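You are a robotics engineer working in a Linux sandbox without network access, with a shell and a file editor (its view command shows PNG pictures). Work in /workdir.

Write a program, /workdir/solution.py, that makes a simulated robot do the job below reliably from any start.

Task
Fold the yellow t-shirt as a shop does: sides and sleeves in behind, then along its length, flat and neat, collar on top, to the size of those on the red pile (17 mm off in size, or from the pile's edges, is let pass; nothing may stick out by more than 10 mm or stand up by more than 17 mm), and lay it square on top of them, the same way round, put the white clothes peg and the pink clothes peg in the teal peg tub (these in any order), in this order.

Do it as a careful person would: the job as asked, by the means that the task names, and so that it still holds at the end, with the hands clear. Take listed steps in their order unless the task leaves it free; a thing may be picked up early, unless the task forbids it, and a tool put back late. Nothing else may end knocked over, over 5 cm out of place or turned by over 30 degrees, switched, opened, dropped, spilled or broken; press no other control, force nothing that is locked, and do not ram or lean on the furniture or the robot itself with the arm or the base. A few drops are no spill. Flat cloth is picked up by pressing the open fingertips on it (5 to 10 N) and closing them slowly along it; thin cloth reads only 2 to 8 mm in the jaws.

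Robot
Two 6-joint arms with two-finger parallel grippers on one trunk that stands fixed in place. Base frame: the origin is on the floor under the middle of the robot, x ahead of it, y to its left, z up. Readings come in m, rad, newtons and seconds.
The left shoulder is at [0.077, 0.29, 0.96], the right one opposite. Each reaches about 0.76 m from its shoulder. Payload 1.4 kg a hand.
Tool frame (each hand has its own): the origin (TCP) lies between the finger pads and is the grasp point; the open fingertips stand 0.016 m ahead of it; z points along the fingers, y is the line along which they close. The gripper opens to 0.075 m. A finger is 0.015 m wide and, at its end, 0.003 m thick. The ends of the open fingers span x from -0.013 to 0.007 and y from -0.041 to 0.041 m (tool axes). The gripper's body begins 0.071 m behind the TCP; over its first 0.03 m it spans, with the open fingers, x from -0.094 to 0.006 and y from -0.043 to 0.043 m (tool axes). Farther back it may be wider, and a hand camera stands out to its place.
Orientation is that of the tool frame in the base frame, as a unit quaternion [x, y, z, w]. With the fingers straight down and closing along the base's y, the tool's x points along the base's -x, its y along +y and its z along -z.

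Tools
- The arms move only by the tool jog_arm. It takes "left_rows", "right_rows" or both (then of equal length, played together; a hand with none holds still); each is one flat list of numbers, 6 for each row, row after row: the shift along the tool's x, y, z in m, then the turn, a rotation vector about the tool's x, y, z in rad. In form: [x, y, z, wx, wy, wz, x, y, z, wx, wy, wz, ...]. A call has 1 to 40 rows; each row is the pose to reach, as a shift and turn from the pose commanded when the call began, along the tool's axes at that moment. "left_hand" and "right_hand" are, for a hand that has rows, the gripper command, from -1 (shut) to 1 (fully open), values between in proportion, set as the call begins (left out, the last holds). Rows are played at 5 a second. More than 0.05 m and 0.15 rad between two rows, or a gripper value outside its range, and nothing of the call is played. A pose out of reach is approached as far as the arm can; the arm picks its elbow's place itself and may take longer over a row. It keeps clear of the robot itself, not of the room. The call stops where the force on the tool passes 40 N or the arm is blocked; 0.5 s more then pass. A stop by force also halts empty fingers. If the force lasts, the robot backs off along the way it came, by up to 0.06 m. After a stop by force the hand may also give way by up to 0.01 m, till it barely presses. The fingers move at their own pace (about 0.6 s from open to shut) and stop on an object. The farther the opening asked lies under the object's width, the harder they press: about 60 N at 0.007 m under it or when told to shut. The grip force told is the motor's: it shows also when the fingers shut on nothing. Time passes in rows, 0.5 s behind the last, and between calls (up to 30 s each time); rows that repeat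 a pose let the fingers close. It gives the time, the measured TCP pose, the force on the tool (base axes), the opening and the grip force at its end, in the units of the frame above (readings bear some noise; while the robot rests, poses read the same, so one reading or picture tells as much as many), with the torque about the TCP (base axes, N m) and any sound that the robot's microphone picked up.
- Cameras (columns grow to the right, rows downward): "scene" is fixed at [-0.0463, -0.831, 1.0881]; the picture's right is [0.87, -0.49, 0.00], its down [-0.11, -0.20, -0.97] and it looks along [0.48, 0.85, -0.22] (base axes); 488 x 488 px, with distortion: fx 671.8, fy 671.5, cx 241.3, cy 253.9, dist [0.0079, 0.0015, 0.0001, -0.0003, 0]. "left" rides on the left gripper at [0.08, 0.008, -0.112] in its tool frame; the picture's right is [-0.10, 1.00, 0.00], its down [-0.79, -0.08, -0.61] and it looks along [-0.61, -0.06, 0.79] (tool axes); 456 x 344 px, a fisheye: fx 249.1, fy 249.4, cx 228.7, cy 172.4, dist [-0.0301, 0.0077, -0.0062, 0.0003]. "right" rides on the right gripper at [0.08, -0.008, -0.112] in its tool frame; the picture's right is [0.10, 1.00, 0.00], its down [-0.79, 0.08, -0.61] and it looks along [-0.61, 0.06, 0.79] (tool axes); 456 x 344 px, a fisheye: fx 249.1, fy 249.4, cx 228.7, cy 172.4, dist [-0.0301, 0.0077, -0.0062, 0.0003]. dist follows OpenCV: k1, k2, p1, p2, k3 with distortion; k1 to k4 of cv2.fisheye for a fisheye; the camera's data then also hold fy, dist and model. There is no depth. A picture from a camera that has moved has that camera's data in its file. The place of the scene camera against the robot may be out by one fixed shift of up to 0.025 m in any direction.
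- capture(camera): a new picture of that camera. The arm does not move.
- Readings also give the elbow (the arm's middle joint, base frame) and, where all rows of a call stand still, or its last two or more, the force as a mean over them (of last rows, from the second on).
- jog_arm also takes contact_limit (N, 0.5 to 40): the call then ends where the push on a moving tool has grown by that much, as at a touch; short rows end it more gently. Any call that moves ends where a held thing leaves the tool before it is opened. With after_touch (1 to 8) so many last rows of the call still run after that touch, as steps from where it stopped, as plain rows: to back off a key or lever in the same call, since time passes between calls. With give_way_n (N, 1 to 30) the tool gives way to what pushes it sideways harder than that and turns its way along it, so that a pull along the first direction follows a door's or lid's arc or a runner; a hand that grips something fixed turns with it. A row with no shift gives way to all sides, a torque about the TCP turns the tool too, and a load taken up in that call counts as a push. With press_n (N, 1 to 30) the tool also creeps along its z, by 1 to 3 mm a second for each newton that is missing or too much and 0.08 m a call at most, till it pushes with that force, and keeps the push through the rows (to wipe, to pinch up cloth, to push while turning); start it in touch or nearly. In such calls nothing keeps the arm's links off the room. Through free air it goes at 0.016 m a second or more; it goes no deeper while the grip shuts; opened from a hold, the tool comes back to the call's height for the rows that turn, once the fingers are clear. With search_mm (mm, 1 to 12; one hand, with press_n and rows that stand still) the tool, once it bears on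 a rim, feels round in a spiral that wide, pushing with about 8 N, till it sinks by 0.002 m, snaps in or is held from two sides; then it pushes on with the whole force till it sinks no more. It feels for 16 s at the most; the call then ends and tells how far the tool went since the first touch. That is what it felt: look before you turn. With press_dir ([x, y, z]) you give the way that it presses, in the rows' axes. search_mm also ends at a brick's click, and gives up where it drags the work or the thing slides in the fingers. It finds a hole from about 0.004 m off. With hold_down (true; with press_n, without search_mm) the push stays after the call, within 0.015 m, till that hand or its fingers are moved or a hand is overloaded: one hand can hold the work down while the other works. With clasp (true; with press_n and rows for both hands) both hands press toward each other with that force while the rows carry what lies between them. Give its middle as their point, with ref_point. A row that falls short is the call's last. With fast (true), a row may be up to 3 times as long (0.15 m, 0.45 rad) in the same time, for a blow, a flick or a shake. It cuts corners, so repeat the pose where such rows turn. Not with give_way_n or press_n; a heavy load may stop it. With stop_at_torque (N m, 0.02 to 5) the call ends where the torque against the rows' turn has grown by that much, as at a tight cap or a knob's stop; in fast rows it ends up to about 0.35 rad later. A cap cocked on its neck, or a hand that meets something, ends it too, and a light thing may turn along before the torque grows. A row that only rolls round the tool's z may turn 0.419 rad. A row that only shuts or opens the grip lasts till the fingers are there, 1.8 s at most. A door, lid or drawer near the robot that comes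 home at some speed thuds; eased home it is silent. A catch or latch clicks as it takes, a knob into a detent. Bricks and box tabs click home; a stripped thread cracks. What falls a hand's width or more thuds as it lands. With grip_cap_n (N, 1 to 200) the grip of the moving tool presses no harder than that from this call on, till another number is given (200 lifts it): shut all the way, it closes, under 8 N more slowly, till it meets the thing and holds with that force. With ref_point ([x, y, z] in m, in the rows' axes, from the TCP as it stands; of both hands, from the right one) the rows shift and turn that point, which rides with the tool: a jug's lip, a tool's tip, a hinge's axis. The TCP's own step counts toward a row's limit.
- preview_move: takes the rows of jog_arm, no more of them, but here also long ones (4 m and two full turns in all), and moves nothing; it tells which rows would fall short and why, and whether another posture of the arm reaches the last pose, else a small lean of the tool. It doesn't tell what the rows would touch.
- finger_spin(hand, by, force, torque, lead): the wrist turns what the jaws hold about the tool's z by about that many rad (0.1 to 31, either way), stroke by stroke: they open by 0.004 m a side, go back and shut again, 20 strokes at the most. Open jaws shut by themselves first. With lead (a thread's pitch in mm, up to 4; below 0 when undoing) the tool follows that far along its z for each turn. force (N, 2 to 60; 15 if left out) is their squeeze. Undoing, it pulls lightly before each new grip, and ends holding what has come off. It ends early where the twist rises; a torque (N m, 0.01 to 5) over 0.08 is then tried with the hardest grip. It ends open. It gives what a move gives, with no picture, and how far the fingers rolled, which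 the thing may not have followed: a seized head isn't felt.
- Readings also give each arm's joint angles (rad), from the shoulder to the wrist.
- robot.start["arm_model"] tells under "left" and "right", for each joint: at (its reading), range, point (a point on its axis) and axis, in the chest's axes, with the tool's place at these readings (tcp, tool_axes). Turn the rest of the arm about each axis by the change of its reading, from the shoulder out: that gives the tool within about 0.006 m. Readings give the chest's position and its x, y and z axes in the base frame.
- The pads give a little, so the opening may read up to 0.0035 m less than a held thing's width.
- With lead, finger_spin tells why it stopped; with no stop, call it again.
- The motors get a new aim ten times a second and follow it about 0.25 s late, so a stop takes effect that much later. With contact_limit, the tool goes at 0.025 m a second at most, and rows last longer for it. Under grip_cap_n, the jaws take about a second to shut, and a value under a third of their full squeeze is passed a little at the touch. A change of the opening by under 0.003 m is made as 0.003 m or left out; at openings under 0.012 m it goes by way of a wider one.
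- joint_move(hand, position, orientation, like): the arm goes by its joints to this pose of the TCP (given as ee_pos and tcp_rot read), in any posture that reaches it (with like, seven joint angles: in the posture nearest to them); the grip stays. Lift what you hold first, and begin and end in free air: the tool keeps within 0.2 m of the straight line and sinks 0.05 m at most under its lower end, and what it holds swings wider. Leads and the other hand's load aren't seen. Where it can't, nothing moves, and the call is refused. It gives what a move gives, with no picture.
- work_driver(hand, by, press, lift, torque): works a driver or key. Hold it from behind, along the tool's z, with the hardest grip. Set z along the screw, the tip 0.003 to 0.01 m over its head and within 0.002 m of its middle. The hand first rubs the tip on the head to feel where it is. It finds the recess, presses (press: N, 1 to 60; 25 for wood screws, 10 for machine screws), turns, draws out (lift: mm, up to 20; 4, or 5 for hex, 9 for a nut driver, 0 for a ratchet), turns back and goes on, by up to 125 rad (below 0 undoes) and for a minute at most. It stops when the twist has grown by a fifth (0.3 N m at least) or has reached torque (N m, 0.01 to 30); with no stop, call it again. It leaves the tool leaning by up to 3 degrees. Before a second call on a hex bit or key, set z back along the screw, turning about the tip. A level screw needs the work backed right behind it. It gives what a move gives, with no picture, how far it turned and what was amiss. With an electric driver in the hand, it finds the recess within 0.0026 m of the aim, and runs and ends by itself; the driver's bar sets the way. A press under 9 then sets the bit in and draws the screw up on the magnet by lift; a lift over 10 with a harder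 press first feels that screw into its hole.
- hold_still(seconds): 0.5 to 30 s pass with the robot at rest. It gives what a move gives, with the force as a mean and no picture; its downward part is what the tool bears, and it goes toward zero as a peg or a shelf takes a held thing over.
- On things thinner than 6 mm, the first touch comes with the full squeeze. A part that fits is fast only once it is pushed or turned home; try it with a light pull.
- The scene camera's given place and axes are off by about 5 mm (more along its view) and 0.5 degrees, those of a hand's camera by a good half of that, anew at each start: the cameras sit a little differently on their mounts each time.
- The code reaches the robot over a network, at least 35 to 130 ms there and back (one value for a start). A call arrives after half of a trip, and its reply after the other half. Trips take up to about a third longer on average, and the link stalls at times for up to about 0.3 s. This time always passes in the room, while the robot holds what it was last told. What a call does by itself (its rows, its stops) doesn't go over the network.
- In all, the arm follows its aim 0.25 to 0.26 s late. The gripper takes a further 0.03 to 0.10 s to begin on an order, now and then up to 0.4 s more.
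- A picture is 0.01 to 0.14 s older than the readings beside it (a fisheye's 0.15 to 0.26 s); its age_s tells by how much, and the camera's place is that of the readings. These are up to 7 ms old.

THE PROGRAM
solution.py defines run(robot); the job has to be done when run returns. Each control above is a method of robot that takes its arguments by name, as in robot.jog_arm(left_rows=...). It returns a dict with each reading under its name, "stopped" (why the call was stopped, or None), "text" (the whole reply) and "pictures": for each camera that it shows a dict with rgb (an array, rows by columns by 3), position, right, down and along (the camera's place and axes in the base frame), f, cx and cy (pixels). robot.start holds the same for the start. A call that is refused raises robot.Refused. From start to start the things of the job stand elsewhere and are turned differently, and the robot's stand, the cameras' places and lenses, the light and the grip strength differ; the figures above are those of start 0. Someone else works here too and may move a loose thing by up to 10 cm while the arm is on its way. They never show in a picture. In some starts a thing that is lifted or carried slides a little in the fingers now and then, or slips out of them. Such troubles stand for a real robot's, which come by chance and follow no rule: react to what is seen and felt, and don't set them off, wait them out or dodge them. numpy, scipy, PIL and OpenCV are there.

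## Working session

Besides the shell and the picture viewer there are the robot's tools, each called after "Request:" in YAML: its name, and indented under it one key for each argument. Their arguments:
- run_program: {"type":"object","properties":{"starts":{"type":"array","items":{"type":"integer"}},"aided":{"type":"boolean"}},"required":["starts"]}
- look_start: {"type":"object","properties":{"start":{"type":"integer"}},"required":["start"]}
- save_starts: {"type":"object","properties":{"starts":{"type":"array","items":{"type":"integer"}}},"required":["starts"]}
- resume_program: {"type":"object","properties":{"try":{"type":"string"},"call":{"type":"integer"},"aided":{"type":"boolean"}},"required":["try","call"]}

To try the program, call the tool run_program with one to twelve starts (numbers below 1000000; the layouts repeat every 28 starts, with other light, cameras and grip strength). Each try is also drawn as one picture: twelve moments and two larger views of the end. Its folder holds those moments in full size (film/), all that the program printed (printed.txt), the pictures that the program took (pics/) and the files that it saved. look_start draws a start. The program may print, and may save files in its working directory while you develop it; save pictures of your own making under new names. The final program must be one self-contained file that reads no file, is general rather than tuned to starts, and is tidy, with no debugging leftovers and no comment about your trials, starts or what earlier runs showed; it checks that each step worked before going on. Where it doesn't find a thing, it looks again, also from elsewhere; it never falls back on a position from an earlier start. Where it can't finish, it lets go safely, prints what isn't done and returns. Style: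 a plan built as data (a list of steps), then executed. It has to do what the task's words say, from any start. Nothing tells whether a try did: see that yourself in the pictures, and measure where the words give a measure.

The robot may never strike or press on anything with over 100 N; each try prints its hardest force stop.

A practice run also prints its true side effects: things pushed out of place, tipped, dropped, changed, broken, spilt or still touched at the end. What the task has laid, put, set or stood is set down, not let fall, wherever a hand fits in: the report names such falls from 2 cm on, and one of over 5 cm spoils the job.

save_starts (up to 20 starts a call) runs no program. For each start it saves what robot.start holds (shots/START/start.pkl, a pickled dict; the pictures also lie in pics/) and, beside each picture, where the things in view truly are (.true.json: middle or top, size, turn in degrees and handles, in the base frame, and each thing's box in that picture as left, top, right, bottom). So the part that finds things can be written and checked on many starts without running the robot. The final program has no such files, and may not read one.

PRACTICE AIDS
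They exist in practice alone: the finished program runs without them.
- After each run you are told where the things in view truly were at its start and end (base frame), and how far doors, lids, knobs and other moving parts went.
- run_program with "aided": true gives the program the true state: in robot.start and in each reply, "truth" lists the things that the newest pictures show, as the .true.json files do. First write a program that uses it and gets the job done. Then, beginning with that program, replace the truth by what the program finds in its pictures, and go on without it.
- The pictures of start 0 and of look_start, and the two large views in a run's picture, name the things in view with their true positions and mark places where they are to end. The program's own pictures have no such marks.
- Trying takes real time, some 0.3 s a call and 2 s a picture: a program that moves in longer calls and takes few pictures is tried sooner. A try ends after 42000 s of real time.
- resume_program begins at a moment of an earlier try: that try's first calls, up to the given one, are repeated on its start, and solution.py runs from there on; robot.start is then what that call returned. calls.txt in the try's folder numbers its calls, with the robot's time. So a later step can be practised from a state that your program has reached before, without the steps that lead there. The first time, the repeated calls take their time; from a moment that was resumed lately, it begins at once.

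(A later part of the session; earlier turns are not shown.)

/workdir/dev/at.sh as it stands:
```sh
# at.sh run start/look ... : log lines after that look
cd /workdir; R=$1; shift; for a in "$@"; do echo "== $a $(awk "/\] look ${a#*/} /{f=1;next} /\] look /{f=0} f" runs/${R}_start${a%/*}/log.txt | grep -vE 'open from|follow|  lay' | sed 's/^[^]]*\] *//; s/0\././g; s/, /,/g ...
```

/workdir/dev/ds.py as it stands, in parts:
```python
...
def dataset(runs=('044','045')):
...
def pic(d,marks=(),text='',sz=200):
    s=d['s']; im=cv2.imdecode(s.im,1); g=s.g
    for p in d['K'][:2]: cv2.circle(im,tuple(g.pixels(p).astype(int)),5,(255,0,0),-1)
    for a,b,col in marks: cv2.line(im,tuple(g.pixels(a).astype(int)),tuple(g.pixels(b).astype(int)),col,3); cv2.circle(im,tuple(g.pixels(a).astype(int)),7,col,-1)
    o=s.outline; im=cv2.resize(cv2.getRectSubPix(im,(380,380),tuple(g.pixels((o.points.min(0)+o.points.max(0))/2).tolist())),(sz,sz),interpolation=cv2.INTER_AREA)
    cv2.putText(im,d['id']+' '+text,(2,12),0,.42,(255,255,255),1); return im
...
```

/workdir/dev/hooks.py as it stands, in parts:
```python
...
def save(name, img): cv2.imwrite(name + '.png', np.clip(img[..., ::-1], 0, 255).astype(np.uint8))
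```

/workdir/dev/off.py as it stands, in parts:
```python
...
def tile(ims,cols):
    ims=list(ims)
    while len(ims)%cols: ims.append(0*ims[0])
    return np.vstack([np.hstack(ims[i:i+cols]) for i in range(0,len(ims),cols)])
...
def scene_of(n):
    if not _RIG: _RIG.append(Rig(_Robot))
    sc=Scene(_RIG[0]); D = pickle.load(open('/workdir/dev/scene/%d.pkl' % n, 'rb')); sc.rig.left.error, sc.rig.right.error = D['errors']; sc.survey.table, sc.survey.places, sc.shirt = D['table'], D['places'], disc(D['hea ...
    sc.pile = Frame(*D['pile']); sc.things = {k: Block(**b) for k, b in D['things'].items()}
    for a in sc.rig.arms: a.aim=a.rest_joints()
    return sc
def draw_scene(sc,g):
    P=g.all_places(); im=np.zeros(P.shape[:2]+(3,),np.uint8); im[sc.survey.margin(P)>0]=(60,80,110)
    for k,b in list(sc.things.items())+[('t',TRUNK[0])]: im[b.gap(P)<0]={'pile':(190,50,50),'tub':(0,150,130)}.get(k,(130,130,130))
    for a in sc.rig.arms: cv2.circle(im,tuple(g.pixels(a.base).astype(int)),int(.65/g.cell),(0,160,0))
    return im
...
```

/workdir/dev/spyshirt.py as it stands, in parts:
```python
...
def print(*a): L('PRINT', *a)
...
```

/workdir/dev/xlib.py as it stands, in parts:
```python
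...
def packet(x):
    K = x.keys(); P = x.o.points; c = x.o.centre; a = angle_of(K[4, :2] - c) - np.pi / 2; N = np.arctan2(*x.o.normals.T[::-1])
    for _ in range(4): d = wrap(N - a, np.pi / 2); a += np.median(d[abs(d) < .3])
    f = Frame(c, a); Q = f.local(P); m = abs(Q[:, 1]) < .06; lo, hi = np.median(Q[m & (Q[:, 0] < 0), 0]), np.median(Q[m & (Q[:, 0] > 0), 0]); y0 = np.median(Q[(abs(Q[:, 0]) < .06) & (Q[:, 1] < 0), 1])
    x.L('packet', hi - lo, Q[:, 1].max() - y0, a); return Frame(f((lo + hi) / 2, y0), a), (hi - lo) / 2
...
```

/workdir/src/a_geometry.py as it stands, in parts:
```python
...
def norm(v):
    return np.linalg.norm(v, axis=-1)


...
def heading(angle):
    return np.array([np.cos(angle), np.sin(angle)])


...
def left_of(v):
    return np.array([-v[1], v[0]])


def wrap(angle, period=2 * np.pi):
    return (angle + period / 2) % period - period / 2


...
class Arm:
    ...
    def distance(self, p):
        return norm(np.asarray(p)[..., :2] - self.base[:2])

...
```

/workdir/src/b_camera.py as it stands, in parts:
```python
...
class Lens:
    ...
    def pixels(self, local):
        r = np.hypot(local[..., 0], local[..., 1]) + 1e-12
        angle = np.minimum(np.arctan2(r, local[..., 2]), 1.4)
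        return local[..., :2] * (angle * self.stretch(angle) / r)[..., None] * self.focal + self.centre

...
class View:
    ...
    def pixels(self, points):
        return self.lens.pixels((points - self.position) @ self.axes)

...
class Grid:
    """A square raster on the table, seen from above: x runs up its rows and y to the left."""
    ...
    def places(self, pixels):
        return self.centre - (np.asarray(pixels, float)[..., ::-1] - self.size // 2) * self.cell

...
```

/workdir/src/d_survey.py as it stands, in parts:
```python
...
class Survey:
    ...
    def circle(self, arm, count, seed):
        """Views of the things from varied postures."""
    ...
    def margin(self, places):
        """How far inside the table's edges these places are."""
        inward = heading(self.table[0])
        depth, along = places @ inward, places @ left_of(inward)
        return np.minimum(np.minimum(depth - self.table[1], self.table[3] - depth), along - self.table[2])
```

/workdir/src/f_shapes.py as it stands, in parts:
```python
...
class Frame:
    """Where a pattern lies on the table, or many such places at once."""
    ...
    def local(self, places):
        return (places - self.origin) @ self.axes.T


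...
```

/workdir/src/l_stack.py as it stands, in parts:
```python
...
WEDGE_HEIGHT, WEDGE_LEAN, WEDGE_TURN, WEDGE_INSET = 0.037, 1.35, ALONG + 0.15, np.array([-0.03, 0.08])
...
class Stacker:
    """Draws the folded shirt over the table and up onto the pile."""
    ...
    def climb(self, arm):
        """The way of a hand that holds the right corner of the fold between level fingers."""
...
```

View /workdir/pics/tmp.png

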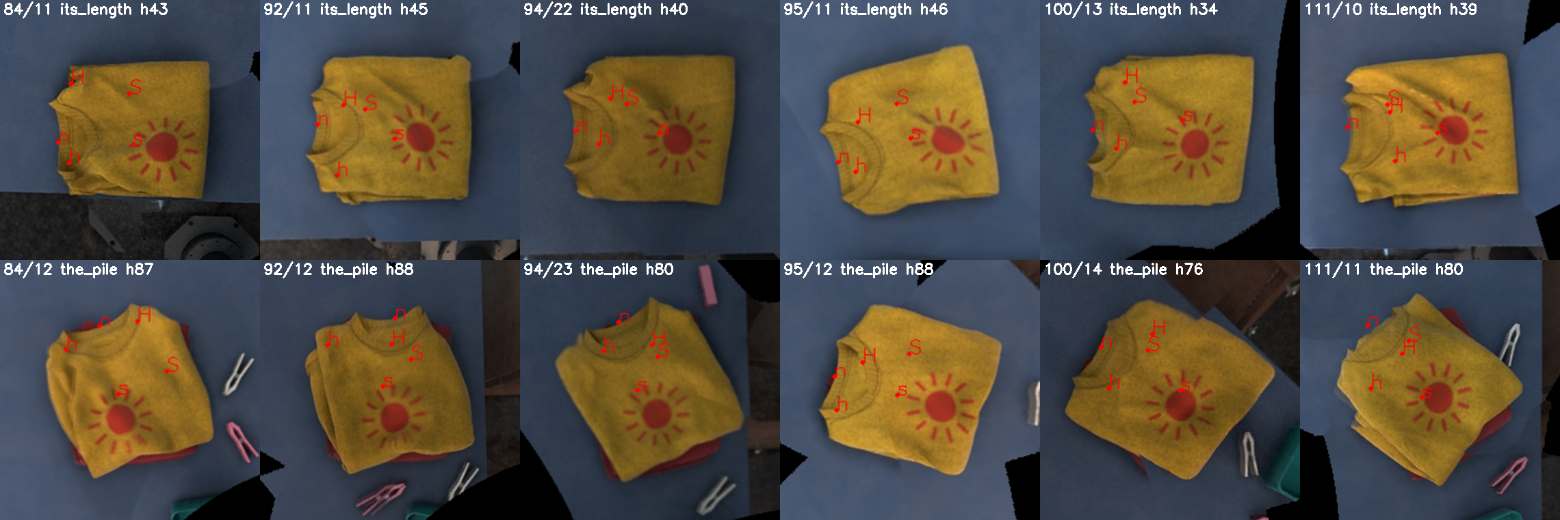

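```bash
cd /workdir && python3 - <<'E'
import cv2,glob,numpy as np
rows=[]
for s in (84,92,94,95,100,111):
    f=sorted(glob.glob(f'runs/045_start{s}/side*.png'))[-1]
    im=cv2.imread(f); h=cv2.cvtColor(im,cv2.COLOR_BGR2HSV)
    m=((h[...,0]>18)&(h[...,0]<35)&(h[...,1]>130)&(h[...,2]>90)).astype(np.uint8)
    n,lab,st,c=cv2.connectedComponentsWithStats(m); i=1+st[1:,4].argmax()
    rows.append(cv2.resize(cv2.getRectSubPix(im,(220,110),tuple(c[i]+[0,8])),(520,260),interpolation=cv2.INTER_CUBIC))
cv2.imwrite('pics/tmp2.png',np.vstack([np.hstack(rows[:3]),np.hstack(rows[3:])]))
E
grep -h "truth" runs/045_start{95,111}/log.txt | cut -c1-700
```

```text
[2435|430|c290]   truth {'centre': [0.342, 0.299, 0.755], 'corners': [[0.448, 0.23, 0.758], [0.394, 0.422, 0.762], [0.249, 0.405, 0.744], [0.259, 0.192, 0.754]], 'top_z': 0.786, 'lies_open': 0.28, 'neck': [0.297, 0.412, 0.742]} {'centre': [0.662, 0.069, 0.75], 'size': [0.189, 0.229, 0.021], 'yaw': -33.0, 'tilt': 0, 'foot_top_z': [0.738, 0.762]}
[2914|470|c311]   truth {'centre': [0.655, 0.061, 0.794], 'corners': [[0.716, -0.054, 0.802], [0.78, 0.124, 0.788], [0.591, 0.18, 0.778], [0.541, -0.005, 0.787]], 'top_z': 0.828, 'lies_open': 0.29, 'neck': [0.676, 0.176, 0.783]} {'centre': [0.669, 0.063, 0.771], 'size': [0.189, 0.229, 0.021], 'yaw': -31.0, 'tilt': 0, 'foot_top_z': [0.761, 0.782]}
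[2086|414|c278]   truth {'centre': [0.434, 0.244, 0.753], 'corners': [[0.344, 0.133, 0.758], [0.534, 0.148, 0.756], [0.503, 0.363, 0.759], [0.332, 0.353, 0.746]], 'top_z': 0.779, 'lies_open': 0.31, 'neck': [0.436, 0.367, 0.742]} {'centre': [0.573, -0.312, 0.75], 'size': [0.189, 0.229, 0.021], 'yaw': -62.0, 'tilt': 0, 'foot_top_z': [0.738, 0.762]}
[2668|457|c300]   truth {'centre': [0.567, -0.302, 0.794], 'corners': [[0.563, -0.434, 0.793], [0.708, -0.286, 0.787], [0.579, -0.161, 0.764], [0.432, -0.322, 0.792]], 'top_z': 0.82, 'lies_open': 0.3, 'neck': [0.66, -0.22, 0.779]} {'centre': [0.577, -0.311, 0.771], 'size': [0.189, 0.229, 0.021], 'yaw': -59.0, 'tilt': 0, 'foot_top_z': [0.761, 0.782]}
```

View /workdir/pics/tmp2.png

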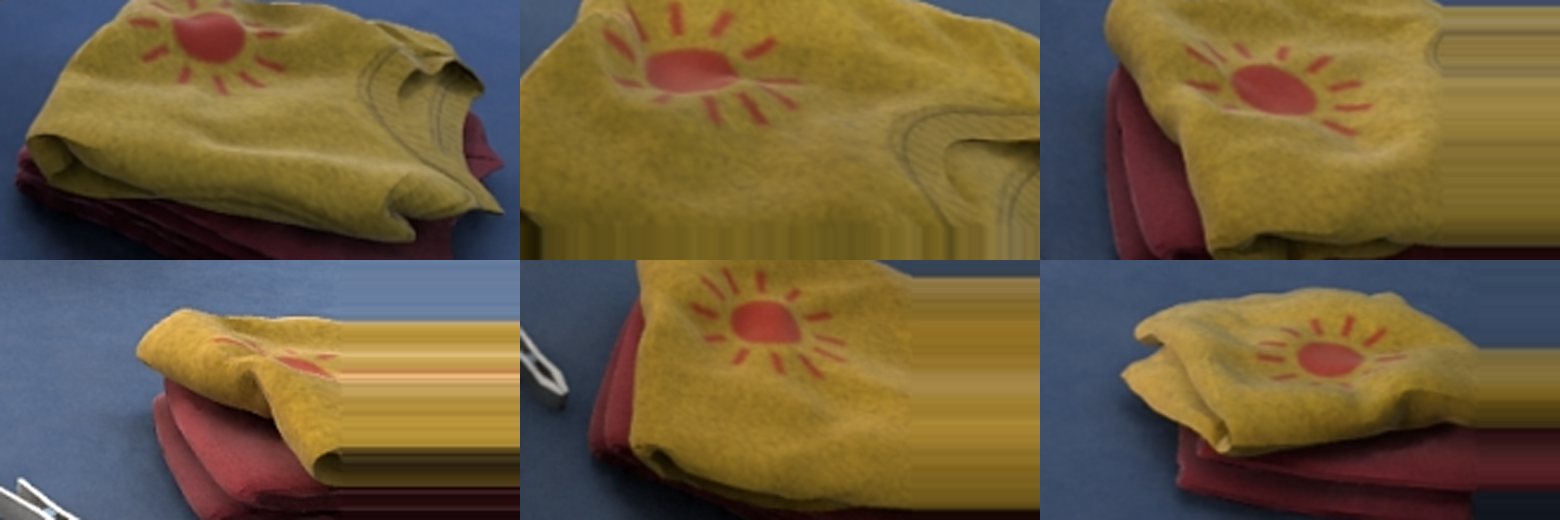

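```bash
cd /workdir && cat dev/off.py dev/spyon.py dev/hooks.py | cut -c1-260; for s in 84 92 94 95 100 111; do grep -h -E "packet|RESULT|pinch|follow" runs/045_start$s/log.txt | tac | grep -m1 -B0 -A4 packet | tac | cut -c1-200; done; ls dev/scene | tr '\n' ' '
```

```text
# offline access to the sources and to saved looks
import glob,pickle,os,sys
exec(''.join(open(f).read() for f in sorted(glob.glob('/workdir/src/[a-y]_*.py'))))
def save(name, img): cv2.imwrite('/workdir/pics/'+name + '.png', np.clip(img[..., ::-1], 0, 255).astype(np.uint8))
_S=pickle.load(open('/workdir/shots/0/start.pkl','rb'))
ARMS={s:Arm(s,_S) for s in ('left','right')}
def views_of(look):
    out=[]
    for t in look['views']:
        v=View(ARMS[t[0]],t[1] if t[1].ndim==3 else cv2.imdecode(t[1],1)[...,::-1]); v.position,v.axes,v.shut=t[2:5]; out.append(v)
    return out
def looks(run): return pickle.load(open(glob.glob('/workdir/runs/'+run.rstrip('/')+'/looks.pkl')[0],'rb'))
def survey_of(n):
    D=pickle.load(open('/workdir/dev/sv/%d.pkl'%n,'rb'))
    for s,e in zip(('left','right'),D['errors']): ARMS[s]=Arm(s,D['start']); ARMS[s].error=e
    return D
def tile(ims,cols):
    ims=list(ims)
    while len(ims)%cols: ims.append(0*ims[0])
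    return np.vstack([np.hstack(ims[i:i+cols]) for i in range(0,len(ims),cols)])
class _Robot: start=_S
_RIG=[]
def scene_of(n):
    if not _RIG: _RIG.append(Rig(_Robot))
    sc=Scene(_RIG[0]); D = pickle.load(open('/workdir/dev/scene/%d.pkl' % n, 'rb')); sc.rig.left.error, sc.rig.right.error = D['errors']; sc.survey.table, sc.survey.places, sc.shirt = D['table'], D['places'], disc(D['heap'], .17)
    sc.pile = Frame(*D['pile']); sc.things = {k: Block(**b) for k, b in D['things'].items()}
    for a in sc.rig.arms: a.aim=a.rest_joints()
    return sc
def draw_scene(sc,g):
    P=g.all_places(); im=np.zeros(P.shape[:2]+(3,),np.uint8); im[sc.survey.margin(P)>0]=(60,80,110)
    for k,b in list(sc.things.items())+[('t',TRUNK[0])]: im[b.gap(P)<0]={'pile':(190,50,50),'tub':(0,150,130)}.get(k,(130,130,130))
    for a in sc.rig.arms: cv2.circle(im,tuple(g.pixels(a.base).astype(int)),int(.65/g.cell),(0,160,0))
    return im
def sight_at(look,h=None):
    g=Grid(look['c'],.4,.0015); im,seen=top_view(views_of(look),g,look['h'] if h is None else h); c=Colours(im); s=Sight(Outline(ndimage.binary_opening(c.shirt&seen,iterations=2),g),c); s.im=im; s.g=g; return s
SPY = None
# why(course): which constraint is worst
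def why(c):
    q=np.hstack([t+np.array([a.joint_error(x) for x in t]) for a,t in c.tracks.items()]); m=abs(c.strains(q)[0])
    names=[]
    for a in c.arms: names+=[a.side[0]+':'+n for n in ['px','py','pz']+['gap%d'%i for i in range(1,10)]+['floor']+['j%d'%i for i in range(6)]+['level','lean','elbow']]
    names+=['arm%d'%i for i in range(16)]
    o=np.argsort(-m.max(0))[:3]
    return ' '.join('%s@%d=%.0f'%(names[k],m[:,k].argmax(),m[:,k].max()) for k in o)
def L(*a): SPY.log(*a)
def watch(cls, name, tell):
    old = getattr(cls, name)
    def new(self, *a, **k):
        r = old(self, *a, **k); tell(self, r, *a, **k); return r
    setattr(cls, name, new)
def pack(V): return [(v.arm.side, cv2.imencode('.jpg', v.rgb[..., ::-1], [1, 97, cv2.IMWRITE_JPEG_SAMPLING_FACTOR, cv2.IMWRITE_JPEG_SAMPLING_FACTOR_444])[1], v.position, v.axes, v.shut, v.q, v.way) for v in V]
def mm(arms): return [round(a.width * 1000, 1) for a in arms]
watch(Course, '__init__', lambda s, r, *a: (s.grasp or not s.sound) and L('  course', ''.join(a.side[0] for a in s.arms), s.length, round(s.cost), round(s.fault, 1), why(s) * bool(s.fault > 3)))
watch(Hands, 'take', lambda s, r, c, *a: L('  pinch', r, mm(c.arms), [((a.pose()[0] - w.places[HOLD_ROW]) * 1000).round().tolist() for a, w in zip(c.arms, c.ways)]))
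watch(Hands, 'follow', lambda s, r, c, *a: L('  follow', r, mm(c.arms), [((a.pose()[0] - w.places[-1]) * 1000).round().tolist() for a, w in zip(c.arms, c.ways)]))
_lg = Hands.let_go
def let_go(s, arms, *o): L('  open from', mm(arms)); _lg(s, arms, *o)
Hands.let_go = let_go
watch(Rig, 'recover', lambda s, r, a: L('  RECOVER', a.side))
watch(Scene, 'locate', lambda s, r, n: L('  at', n, r.centre, round(r.turn, 2)))
def keep_scene(sc):
    sv = sc.survey; pickle.dump(dict(errors=[a.error for a in sc.rig.arms], table=sv.table, places=sv.places, heap=sc.shirt.mean(0), pile=(sc.pile.origin, sc.pile.turn), things={k: vars(b) for k, b in sc.things.items()}), open('/workdir/dev/scene/%d.pkl' % STA
def load_scene(sc, n):
    D = pickle.load(open('/workdir/dev/scene/%d.pkl' % n, 'rb')); sc.rig.left.error, sc.rig.right.error = D['errors']; sc.survey.table, sc.survey.places, sc.shirt = D['table'], D['places'], disc(D['heap'], .17)
    sc.pile = Frame(*D['pile']); sc.things = {k: Block(**b) for k, b in D['things'].items()}
import os, time, pickle, builtins, traceback
START = int(os.getcwd().split('start')[-1].split('_')[0]) if 'start' in os.getcwd() else -1
class Spy:
    def __init__(s, robot):
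        s.r = robot; s.start = robot.start; s.Refused = robot.Refused; s.calls = 0
        if 'arm_model' not in s.start or s.start.get('time_s', 1) > 0:
            s.start = robot.hold_still(seconds=.5); s.start['pictures'] = {c: robot.capture(camera=c)['pictures'][c] for c in ('left', 'right')}; s.calls = 3
        s.last = s.start; s.truth = {}; s.t0 = time.time(); s.f = open('log.txt', 'w'); s.see(robot.start)
    def see(s, r):
        for t in r.get('truth', [])[::-1]:
            if 'centre' in t and not (t['name'].startswith('folded') and t['centre'][2] < .76) and 'brass' not in t['name']:
                o = s.truth.get(t['name']); s.truth[t['name']] = t
                if o and t['name'].endswith(('red t-shirt', 'tub')) and np.linalg.norm(np.subtract(o['centre'], t['centre'])) > .004: s.log('   MOVED', t['name'], o['centre'], t['centre'])
    def log(s, *a):
        builtins.print('[%.0f|%.0f|c%d]' % (time.time() - s.t0, s.last['time_s'], s.calls), *[np.round(x, 4 if isinstance(x, float) else 3).tolist() if isinstance(x, (np.ndarray, float)) else x for x in a], file=s.f, flush=True)
    def __getattr__(s, n):
        def f(**k):
            r = getattr(s.r, n)(**k); s.see(r); s.calls += 1
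            if 'time_s' in r:
                s.last = r
                extra = [l for l in r['text'].split('\n') if not l.startswith(('left_', 'right_', 'chest', 'time_s', 'stops so')) and 'joints allow' not in l]
                if extra or r['stopped']: s.log('   !!', n, [e[:150] for e in extra], *[np.round(r[a + q], 2).tolist() for a in ('left', 'right') if a in (r['stopped'] or '') for q in ('_ft_force', '_joint angles')])
            elif n == 'preview_move' and 'every' not in r['text']: s.log('   ??', r['text'][:170])
            return r
        return f
def save(name, img): cv2.imwrite(name + '.png', np.clip(img[..., ::-1], 0, 255).astype(np.uint8))
[2455|466|c305]   packet [0.18, 0.227] [0.59, -0.128] 4.802
[2455|466|c305]   packet [0.184, 0.212] [0.424, 0.26] 6.2675
[2566|478|c311]   pinch True [7.4] [[2.0, -2.0, 0.0]]
[2917|486|c312]   follow True [7.4] [[-1.0, 4.0, -2.0]]
[2992|497|c321]   packet [0.2, 0.201] [0.594, -0.122] 5.0273
[2492|461|c307]   packet [0.179, 0.223] [0.564, -0.141] 4.715
[2492|461|c307]   packet [0.197, 0.222] [0.419, 0.259] 6.2932
[2607|472|c313]   pinch True [8.9] [[3.0, -2.0, 1.0]]
[2952|481|c314]   follow True [8.5] [[-2.0, 2.0, -2.0]]
[3013|490|c321]   packet [0.203, 0.201] [0.57, -0.138] 4.9906
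[4583|787|c482]   packet [0.181, 0.222] [0.523, -0.222] 4.9628
[4583|787|c482]   packet [0.2, 0.229] [0.39, 0.286] 6.2327
[4637|800|c488]   pinch True [8.6] [[1.0, 1.0, -1.0]]
[4798|810|c490]   follow True [8.4] [[-1.0, 3.0, 0.0]]
[4836|819|c497]   packet [0.199, 0.208] [0.533, -0.216] 5.1895
[2449|438|c296]   packet [0.19, 0.222] [0.659, 0.06] 5.7254
[2449|438|c296]   packet [0.198, 0.224] [0.331, 0.315] 6.4876
[2568|450|c302]   pinch True [7.0] [[2.0, -1.0, 2.0]]
[2843|458|c303]   follow True [7.0] [[-2.0, 5.0, 4.0]]
[2914|470|c311]   packet [0.199, 0.215] [0.654, 0.074] 5.9867
[3059|520|c349]   packet [0.191, 0.223] [0.73, 0.049] 5.4633
[3059|520|c349]   packet [0.203, 0.223] [0.335, 0.316] 6.2425
[3161|532|c355]   pinch True [6.0] [[2.0, -1.0, 1.0]]
[3432|540|c356]   follow True [6.0] [[-2.0, 6.0, 3.0]]
[3480|551|c364]   packet [0.209, 0.218] [0.733, 0.06] 5.7124
[2102|423|c285]   packet [0.183, 0.227] [0.56, -0.312] 5.236
[2102|423|c285]   packet [0.196, 0.234] [0.418, 0.257] 6.3782
[2223|436|c291]   pinch True [8.3] [[3.0, -3.0, 1.0]]
[2602|447|c293]   follow True [8.2] [[1.0, 4.0, 1.0]]
[2668|457|c300]   packet [0.197, 0.209] [0.557, -0.291] 5.5774
0.pkl 1.pkl 100.pkl 104.pkl 11.pkl 111.pkl 12.pkl 13.pkl 14.pkl 15.pkl 16.pkl 17.pkl 18.pkl 19.pkl 2.pkl 20.pkl 21.pkl 22.pkl 24.pkl 25.pkl 26.pkl 29.pkl 3.pkl 31.pkl 32.pkl 35.pkl 37.pkl 38.pkl 39.pkl 4.pkl 40.pkl 42.pkl 47.pkl 48.pkl 49.pkl 5.pkl 50.pkl 51.pkl 52.pkl 53.pkl 54.pkl 55.pkl 56.pkl 57.pkl 59.pkl 6.pkl 60.pkl 62.pkl 64.pkl 66.pkl 67.pkl 68.pkl 69.pkl 72.pkl 76.pkl 8.pkl 84.pkl 85.pkl 87.pkl 88.pkl 90.pkl 92.pkl 94.pkl 95.pkl 97.pkl p0.pk p1.pk p11.pk p12.pk p13.pk p14.pk p16.pk p17.pk p2.pk p20.pk p29.pk p3.pk p31.pk p35.pk p37.pk p38.pk p39.pk p4.pk p42.pk p47.pk p49.pk p5.pk p50.pk p51.pk p53.pk p55.pk p56.pk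 p57.pk p59.pk p6.pk p60.pk p62.pk p64.pk p66.pk p67.pk p68.pk p69.pk p72.pk p76.pk p8.pk 
```

```bash
cd /workdir && cat > dev/fitclimb.py <<'E'
exec(open('/workdir/dev/off.py').read())
from scipy.optimize import least_squares
D={84:([0.184,0.212],[0.424,0.26],6.2675,[0.594,-0.122],5.0273),92:([0.197,0.222],[0.419,0.259],6.2932,[0.57,-0.138],4.9906),94:([0.2,0.229],[0.39,0.286],6.2327,[0.533,-0.216],5.1895),
95:([0.198,0.224],[0.331,0.315],6.4876,[0.654,0.074],5.9867),100:([0.203,0.223],[0.335,0.316],6.2425,[0.733,0.06],5.7124),111:([0.196,0.234],[0.418,0.257],6.3782,[0.557,-0.291],5.5774)}
class O: pass
P={}
for n,(size,c,t,c2,t2) in D.items():
    sc=scene_of(n); f=O(); f.packet=O(); f.packet.size=np.array(size); f.packet.frame=Frame(c,t)
    w=Stacker(sc.rig,sc,None,None,f).climb(sc.rig.right)[sc.rig.right]
    P[n]=(w.places[:,:2],w.closing-WEDGE_TURN,t,t2,sc.pile)
    print(n,'pile',sc.pile.origin.round(2),round(sc.pile.turn,2),'turn',round(wrap(sc.pile.turn-t),2),'hold0',Frame(c,t).local(w.places[0,:2]).round(3),'hold1',Frame(c2,t2).local(w.places[-1,:2]).round(3),(sc.pile.local(w.places[::-5,:2][::-1])*100).round().astype(int).tolist())
def sim(p,path,yaw,t):
    for a,b,y in zip(path[:-1],path[1:],yaw[1:]):
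        v=b-a; t+=left_of(heading(t+p[0]))@v/p[1]+p[2]*(y-t)*norm(v)
    return t
res=lambda p:np.array([wrap(sim(p,*v[:3])-v[3]) for v in P.values()])
for g in (0,1,2,4,8):
  for Ls in (.12,.16,.22):
    r=least_squares(lambda p:res([p[0],Ls,g]),[-.5]); print(g,Ls,r.x.round(2),r.fun.round(3))
E
python3 dev/fitclimb.py; python3 - <<'E'
exec(open('/workdir/dev/off.py').read())
seen={}
for f in glob.glob('/workdir/dev/scene/*.pkl'):
    n=int(os.path.basename(f)[:-4]); seen.setdefault(n%28,[]).append(n)
for k in sorted(seen):
    n=max(seen[k]); sc=scene_of(n); print(k,n,sc.pile.origin.round(2),round(np.degrees(wrap(sc.pile.turn+np.pi/2))),'d%.2f'%sc.rig.right.distance(sc.pile.origin),'base in pile',sc.pile.local(sc.rig.right.base[:2]).round(2),'margin %.2f'%sc.survey.margin(sc.pile.origin))
E
```

```text
84 pile [ 0.59 -0.13] 4.81 turn -1.46 hold0 [ 0.062 -0.026] hold1 [ 0.079 -0.049] [[-35, -3], [-31, 1], [-25, 3], [-19, 3], [-13, 2], [-6, 1], [1, -1], [8, -3]]
92 pile [ 0.56 -0.14] 4.72 turn -1.57 hold0 [ 0.068 -0.031] hold1 [ 0.079 -0.06 ] [[-35, -2], [-30, 1], [-24, 2], [-18, 3], [-13, 2], [-5, 0], [2, -2], [9, -3]]
94 pile [ 0.52 -0.22] 4.97 turn -1.26 hold0 [ 0.07  -0.034] hold1 [ 0.082 -0.065] [[-44, 11], [-38, 10], [-31, 7], [-25, 5], [-18, 3], [-13, 1], [-5, 0], [2, -2], [9, -3]]
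95 pile [0.66 0.06] 5.74 turn -0.75 hold0 [ 0.069 -0.032] hold1 [ 0.088 -0.064] [[-29, 10], [-24, 7], [-19, 3], [-13, 2], [-6, 0], [2, -2], [9, -3]]
100 pile [0.73 0.05] 5.48 turn -0.76 hold0 [ 0.072 -0.031] hold1 [ 0.083 -0.062] [[-36, -6], [-30, -3], [-24, 0], [-18, 2], [-12, 2], [-5, 0], [2, -2], [9, -3]]
111 pile [ 0.56 -0.31] 5.24 turn -1.13 hold0 [ 0.068 -0.037] hold1 [ 0.086 -0.076] [[-50, 21], [-45, 26], [-40, 21], [-34, 16], [-29, 11], [-24, 6], [-19, 2], [-13, 1], [-6, -1], [2, -2], [9, -4]]
0 0.12 [-0.45] [ 0.07   0.017  0.014 -0.017  0.054 -0.136]
0 0.16 [-0.41] [ 0.107  0.055 -0.002 -0.037  0.069 -0.188]
0 0.22 [-0.34] [ 0.163  0.117 -0.017 -0.065  0.069 -0.25 ]
1 0.12 [-0.52] [ 0.058  0.006  0.021 -0.01   0.042 -0.117]
1 0.16 [-0.51] [ 0.082  0.03   0.011 -0.024  0.053 -0.15 ]
1 0.22 [-0.48] [ 0.117  0.068  0.001 -0.043  0.055 -0.191]
2 0.12 [-0.59] [ 0.05  -0.002  0.026 -0.005  0.035 -0.104]
2 0.16 [-0.61] [ 0.066  0.014  0.019 -0.015  0.042 -0.127]
2 0.22 [-0.62] [ 0.089  0.039  0.011 -0.028  0.044 -0.154]
4 0.12 [-0.73] [ 0.041 -0.01   0.031  0.001  0.026 -0.091]
4 0.16 [-0.8] [ 0.049 -0.002  0.027 -0.004  0.03  -0.102]
4 0.22 [-0.9] [ 0.061  0.01   0.023 -0.012  0.032 -0.116]
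8 0.12 [-1.02] [ 0.036 -0.014  0.034  0.006  0.021 -0.083]
8 0.16 [-1.24] [ 0.039 -0.012  0.033  0.004  0.022 -0.087]
8 0.22 [-1.64] [ 0.044 -0.006  0.03  -0.001  0.021 -0.094]
0 84 [ 0.59 -0.13] 6 d0.56 base in pile [ 0.12 -0.54] margin 0.24
1 85 [ 0.61 -0.1 ] -17 d0.59 base in pile [ 0.35 -0.47] margin 0.21
2 2 [0.69 0.22] 43 d0.82 base in pile [-0.05 -0.82] margin 0.15
3 87 [ 0.6  -0.28] 10 d0.54 base in pile [-0.07 -0.54] margin 0.21
4 88 [ 0.6  -0.13] -1 d0.57 base in pile [ 0.18 -0.54] margin 0.17
5 5 [0.7  0.31] 53 d0.88 base in pile [-0.16 -0.87] margin 0.22
6 90 [ 0.68 -0.27] -11 d0.62 base in pile [ 0.15 -0.6 ] margin 0.17
7 35 [ 0.58 -0.14] -17 d0.54 base in pile [ 0.31 -0.44] margin 0.26
8 92 [ 0.56 -0.14] 1 d0.53 base in pile [ 0.15 -0.51] margin 0.15
9 37 [ 0.62 -0.16] 4 d0.57 base in pile [ 0.1  -0.56] margin 0.28
10 94 [ 0.52 -0.22] 15 d0.47 base in pile [-0.04 -0.47] margin 0.16
11 95 [0.66 0.06] 59 d0.70 base in pile [-0.33 -0.62] margin 0.27
12 68 [ 0.61 -0.07] -9 d0.60 base in pile [ 0.31 -0.51] margin 0.25
13 97 [ 0.71 -0.03] 58 d0.71 base in pile [-0.41 -0.58] margin 0.22
14 42 [0.63 0.05] 77 d0.67 base in pile [-0.47 -0.47] margin 0.29
15 15 [0.6  0.29] 22 d0.80 base in pile [ 0.34 -0.72] margin 0.26
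16 100 [0.73 0.05] 44 d0.75 base in pile [-0.21 -0.72] margin 0.16
17 17 [0.67 0.04] 69 d0.70 base in pile [-0.45 -0.54] margin 0.27
18 18 [0.63 0.35] 59 d0.86 base in pile [-0.16 -0.85] margin 0.26
19 47 [ 0.61 -0.22] 24 d0.56 base in pile [-0.15 -0.54] margin 0.17
20 104 [ 0.57 -0.12] 28 d0.55 base in pile [-0.09 -0.54] margin 0.28
21 49 [ 0.55 -0.13] 29 d0.52 base in pile [-0.09 -0.51] margin 0.27
22 50 [ 0.6  -0.11] -1 d0.57 base in pile [ 0.2  -0.54] margin 0.15
23 51 [ 0.61 -0.2 ] 9 d0.56 base in pile [ 0.01 -0.56] margin 0.29
24 52 [ 0.66 -0.19] -10 d0.61 base in pile [ 0.22 -0.57] margin 0.27
25 53 [ 0.58 -0.08] 5 d0.57 base in pile [ 0.17 -0.54] margin 0.22
26 54 [ 0.63 -0.3 ] 11 d0.57 base in pile [-0.1  -0.56] margin 0.16
27 111 [ 0.56 -0.31] 30 d0.50 base in pile [-0.26 -0.43] margin 0.19
```

```bash
cd /workdir
cat > /tmp/a.py <<'E'
exec(open('/workdir/dev/ds.py').read())
D=dataset()
import collections
print(collections.Counter(d['note'] for d in D))
for note,name in (('ends','tmp'),('side','tmp2')):
    S=[d for d in D if d['note']==note and (d['st']>80 or note=='ends')]
    save(name,tile([pic(d,sz=160) for d in S[-50:]],10))
E
python3 /tmp/a.py
```

```text
Counter({'end': 114, 'ends': 95, 'side': 69, 'first_side': 30, 'across': 4})
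```

View /workdir/pics/tmp.png

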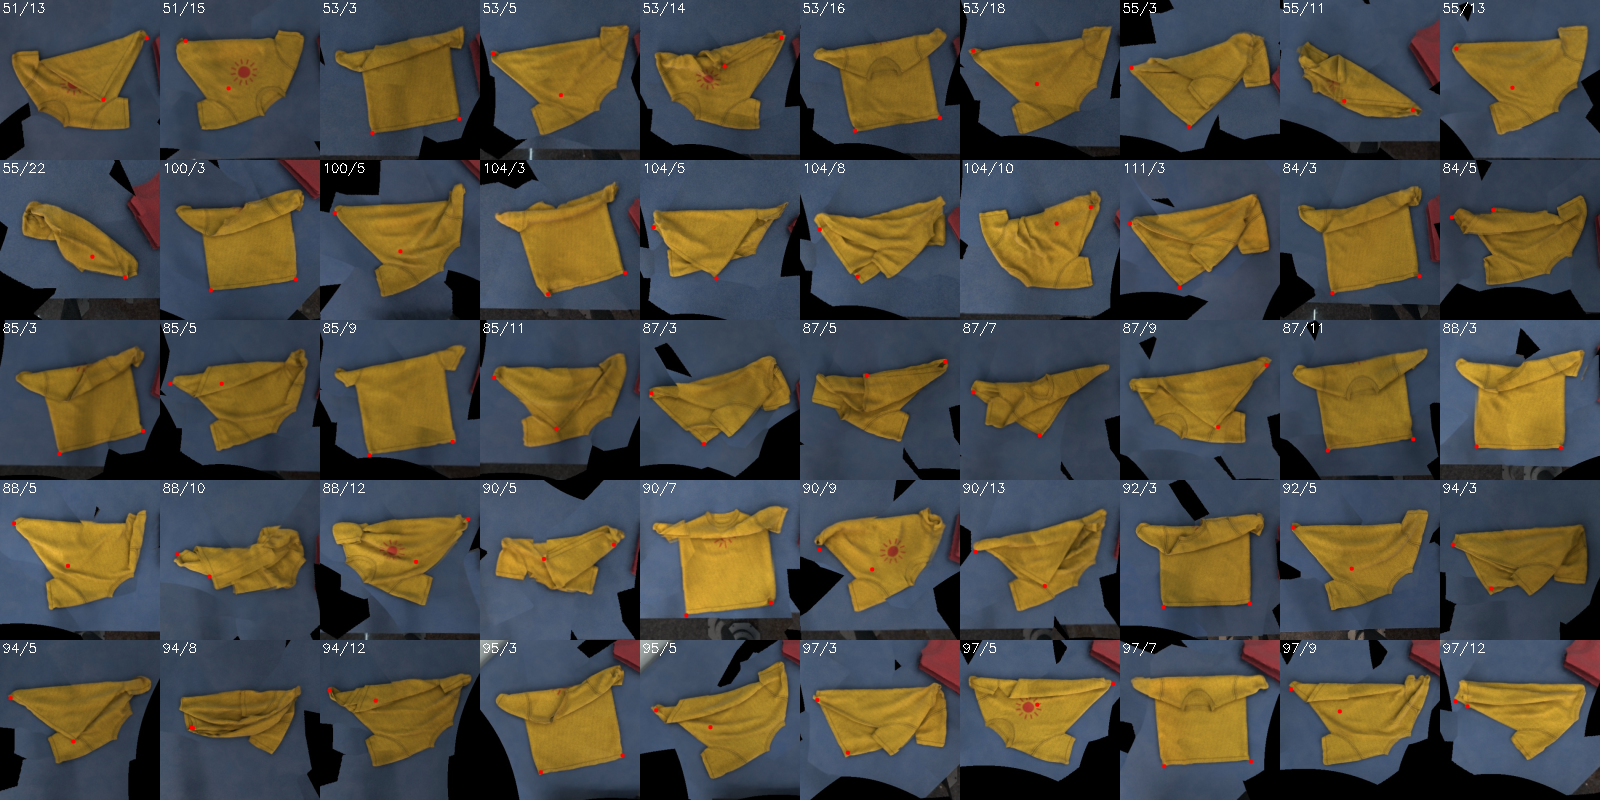

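View /workdir/pics/tmp2.png

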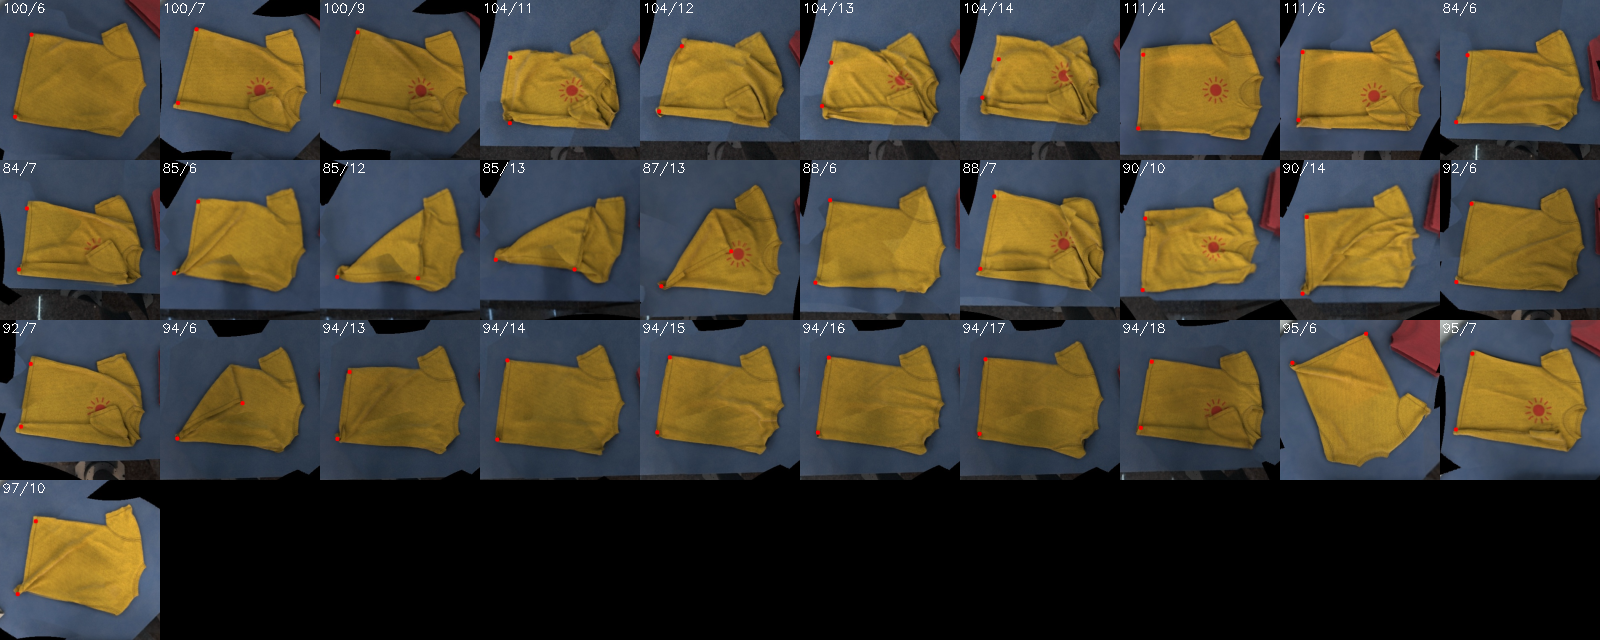

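```bash
cd /workdir && cat dev/mock.py | cut -c1-330; cat > /tmp/a.py <<'E'
exec(open('/workdir/dev/off.py').read())
ims=[]
for n in (2,5,15,18,95,97,42,94):
    sc=scene_of(n); g=Grid((.45,.2),.6,.003); im=draw_scene(sc,g)
    cv2.circle(im,tuple(g.pixels(sc.shirt.mean(0)).astype(int)),int(.1/g.cell),(230,200,0),-1)
    cv2.line(im,tuple(g.pixels(sc.pile.origin).astype(int)),tuple(g.pixels(sc.pile(0,.11)).astype(int)),(255,255,255),2)
    cv2.putText(im,str(n),(5,20),0,.7,(255,255,255),2); ims.append(im); print(n,np.round(sc.survey.table,2),sc.shirt.mean(0).round(2))
save('tmp',tile(ims,4))
E
python3 /tmp/a.py; bash dev/at.sh 045 94/14 | cut -c1-150 | head -20
```

```text
# dry run of the planning with ideal cloth: python3 dev/mock.py layouts...
exec(open('/workdir/dev/off.py').read())
import time
exec(open('/workdir/dev/why.py').read())
def play(s,tracks,jaws=None,push=0.,settle=0):
    for a,t in tracks.items(): a.aim=a.read=a.command=np.array(t[-1]); a.in_step=True; a.width=.007
    return True
Rig.grip=lambda s,j,*a: [setattr(x,'width',0) for x in j]
Rig.play=play; Rig.allows=lambda s,t: True
LOG=[]
_c=Course.__init__
def ci(s,*a):
    _c(s,*a)
    if s.grasp: LOG.append(''.join(a.side[0] for a in s.arms)+('%.0f'%s.fault if s.sound else '!(%s)'%why(s))); Course.last=s
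Course.__init__=ci
HALF=[(0,0),(.159,0),(.159,.258),*CUFF,(.21,.343),(.173,.373),SHOULDER_END]+HALF_COLLAR
FULL=np.array(HALF+mirrored(HALF)); RECT=np.array([(-.094,-.115),(.094,-.115),(.094,.095),(.05,.115),(-.05,.115),(-.094,.095)])
def sight_of(P,up=None):
    g=Grid(P.mean(0),.4,.0015); m=cv2.fillPoly(np.zeros((g.size,g.size),np.uint8),[g.pixels(P).round().astype(np.int32)],1)
    s=Sight.__new__(Sight); s.outline=Outline(m,g); s.print=np.zeros((0,2)) if up is None else np.tile(up,(1000,1)); return s
def report(n):
    print(n,' '.join(LOG[:2]+LOG[2:][-1:]),end=' | '); LOG.clear()
def fr(f): return '(%.2f %.2f %.0f)'%(*f.origin,np.degrees(wrap(f.turn)))
def draw(P,col): cv2.polylines(IM,[G.pixels(P).round().astype(np.int32)],True,col)
def to_packet(n):
    global sc,rig,l,r,hands,eyes,sp,fo,IM,G
    sc=scene_of(n); rig=sc.rig; l,r=rig.arms; hands=Hands(rig,sc); eyes=Eyes(rig,sc); sp=Spreader(rig,sc,hands,eyes); fo=Folder(rig,sc,hands,eyes,sp)
    for p in PEGS: sc.things.pop(p,None)
    G=Grid((.45,.2),.62,.0035); IM=draw_scene(sc,G); cv2.putText(IM,str(n),(5,20),0,.7,(255,255,255),2)
    sp.hang({l:Grip(sc.shirt.mean(0),0,1)},one_hand_lay('left')); report('R'+fr(sp.laid)); f=sp.laid
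    sp.hang({r:Grip(f(-.02,0),f.turn,.7),l:Grip(f(-.47,0),f.turn,.7)},diagonal_lay(.47)); report('C'+fr(sp.laid)); f=sp.laid
    sp.hang({r:Grip(f(-.28,.23),f.turn+.5,.4),l:Grip(f(0,.47),f.turn,.8)},side_lay((.125,.388),(.149,.01),.15,BEFORE_FOLDING)); report('D'+fr(sp.laid)); f=sp.laid
    f0=f
    shapes=iter([lambda:f0(FULL)]+[lambda:sp.laid(FULL.clip(-1,[.093,1]))]*4+[lambda:sp.laid(FULL.clip([-.09,-1],[.093,1]))]*2)
    eyes.look=lambda *a: sight_of(next(shapes)())
    def measure(e,h): fo.sight=sight_of(e(RECT)); fo.packet=Packet(fo.sight.outline,e.turn); draw(e(RECT),(255,255,255))
    fo.measure=measure
    fo.fold_first_side(); draw(sp.laid(FULL.clip(-1,[.093,1])),(255,255,0)); report('F'+fr(sp.laid)); fo.fold_second_side(); fo.fold_second_sleeve(); report('G'); fo.fold_length(); report('H'+fr(fo.packet.frame))
    pickle.dump((fo.packet.frame.origin,fo.packet.frame.turn),open('/workdir/dev/scene/p%d.pk'%n,'wb'))
if __name__=='__main__':
  IMS=[]
  for n in map(int,sys.argv[1:]):
    t=time.time(); print('\n',n,end=': ')
    try: to_packet(n)
    except Trouble as e: report('TROUBLE '+str(e))
    print('%.0fs'%(time.time()-t),end=''); IMS.append(IM)
  save('tmp',tile(IMS,4))
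2 [ 0.78  0.31 -0.49  1.03  0.02] [0.36 0.53]
5 [ 0.76  0.36 -0.48  1.08  0.02] [0.37 0.45]
15 [ 0.79  0.31 -0.49  1.03  0.02] [0.4  0.45]
18 [ 0.77  0.37 -0.45  1.09  0.03] [0.34 0.52]
95 [ 0.78  0.16 -0.69  0.88  0.03] [0.39 0.17]
97 [ 0.78  0.21 -0.74  0.93  0.02] [0.44 0.17]
42 [ 0.79  0.16 -0.7   0.88  0.02] [0.41 0.18]
94 [ 0.03  0.22 -0.4   0.92  0.01] [0.53 0.16]
== 94/14 pose [.502,.375] 3.0  [.79,.52,.39,.69] | try side [.323,.032] [.362,.367] | rl 49 125 .1  | pinch True [2.4,3.6] [[2.0,-5.0,-1.0],[-5.0,4.0,
```

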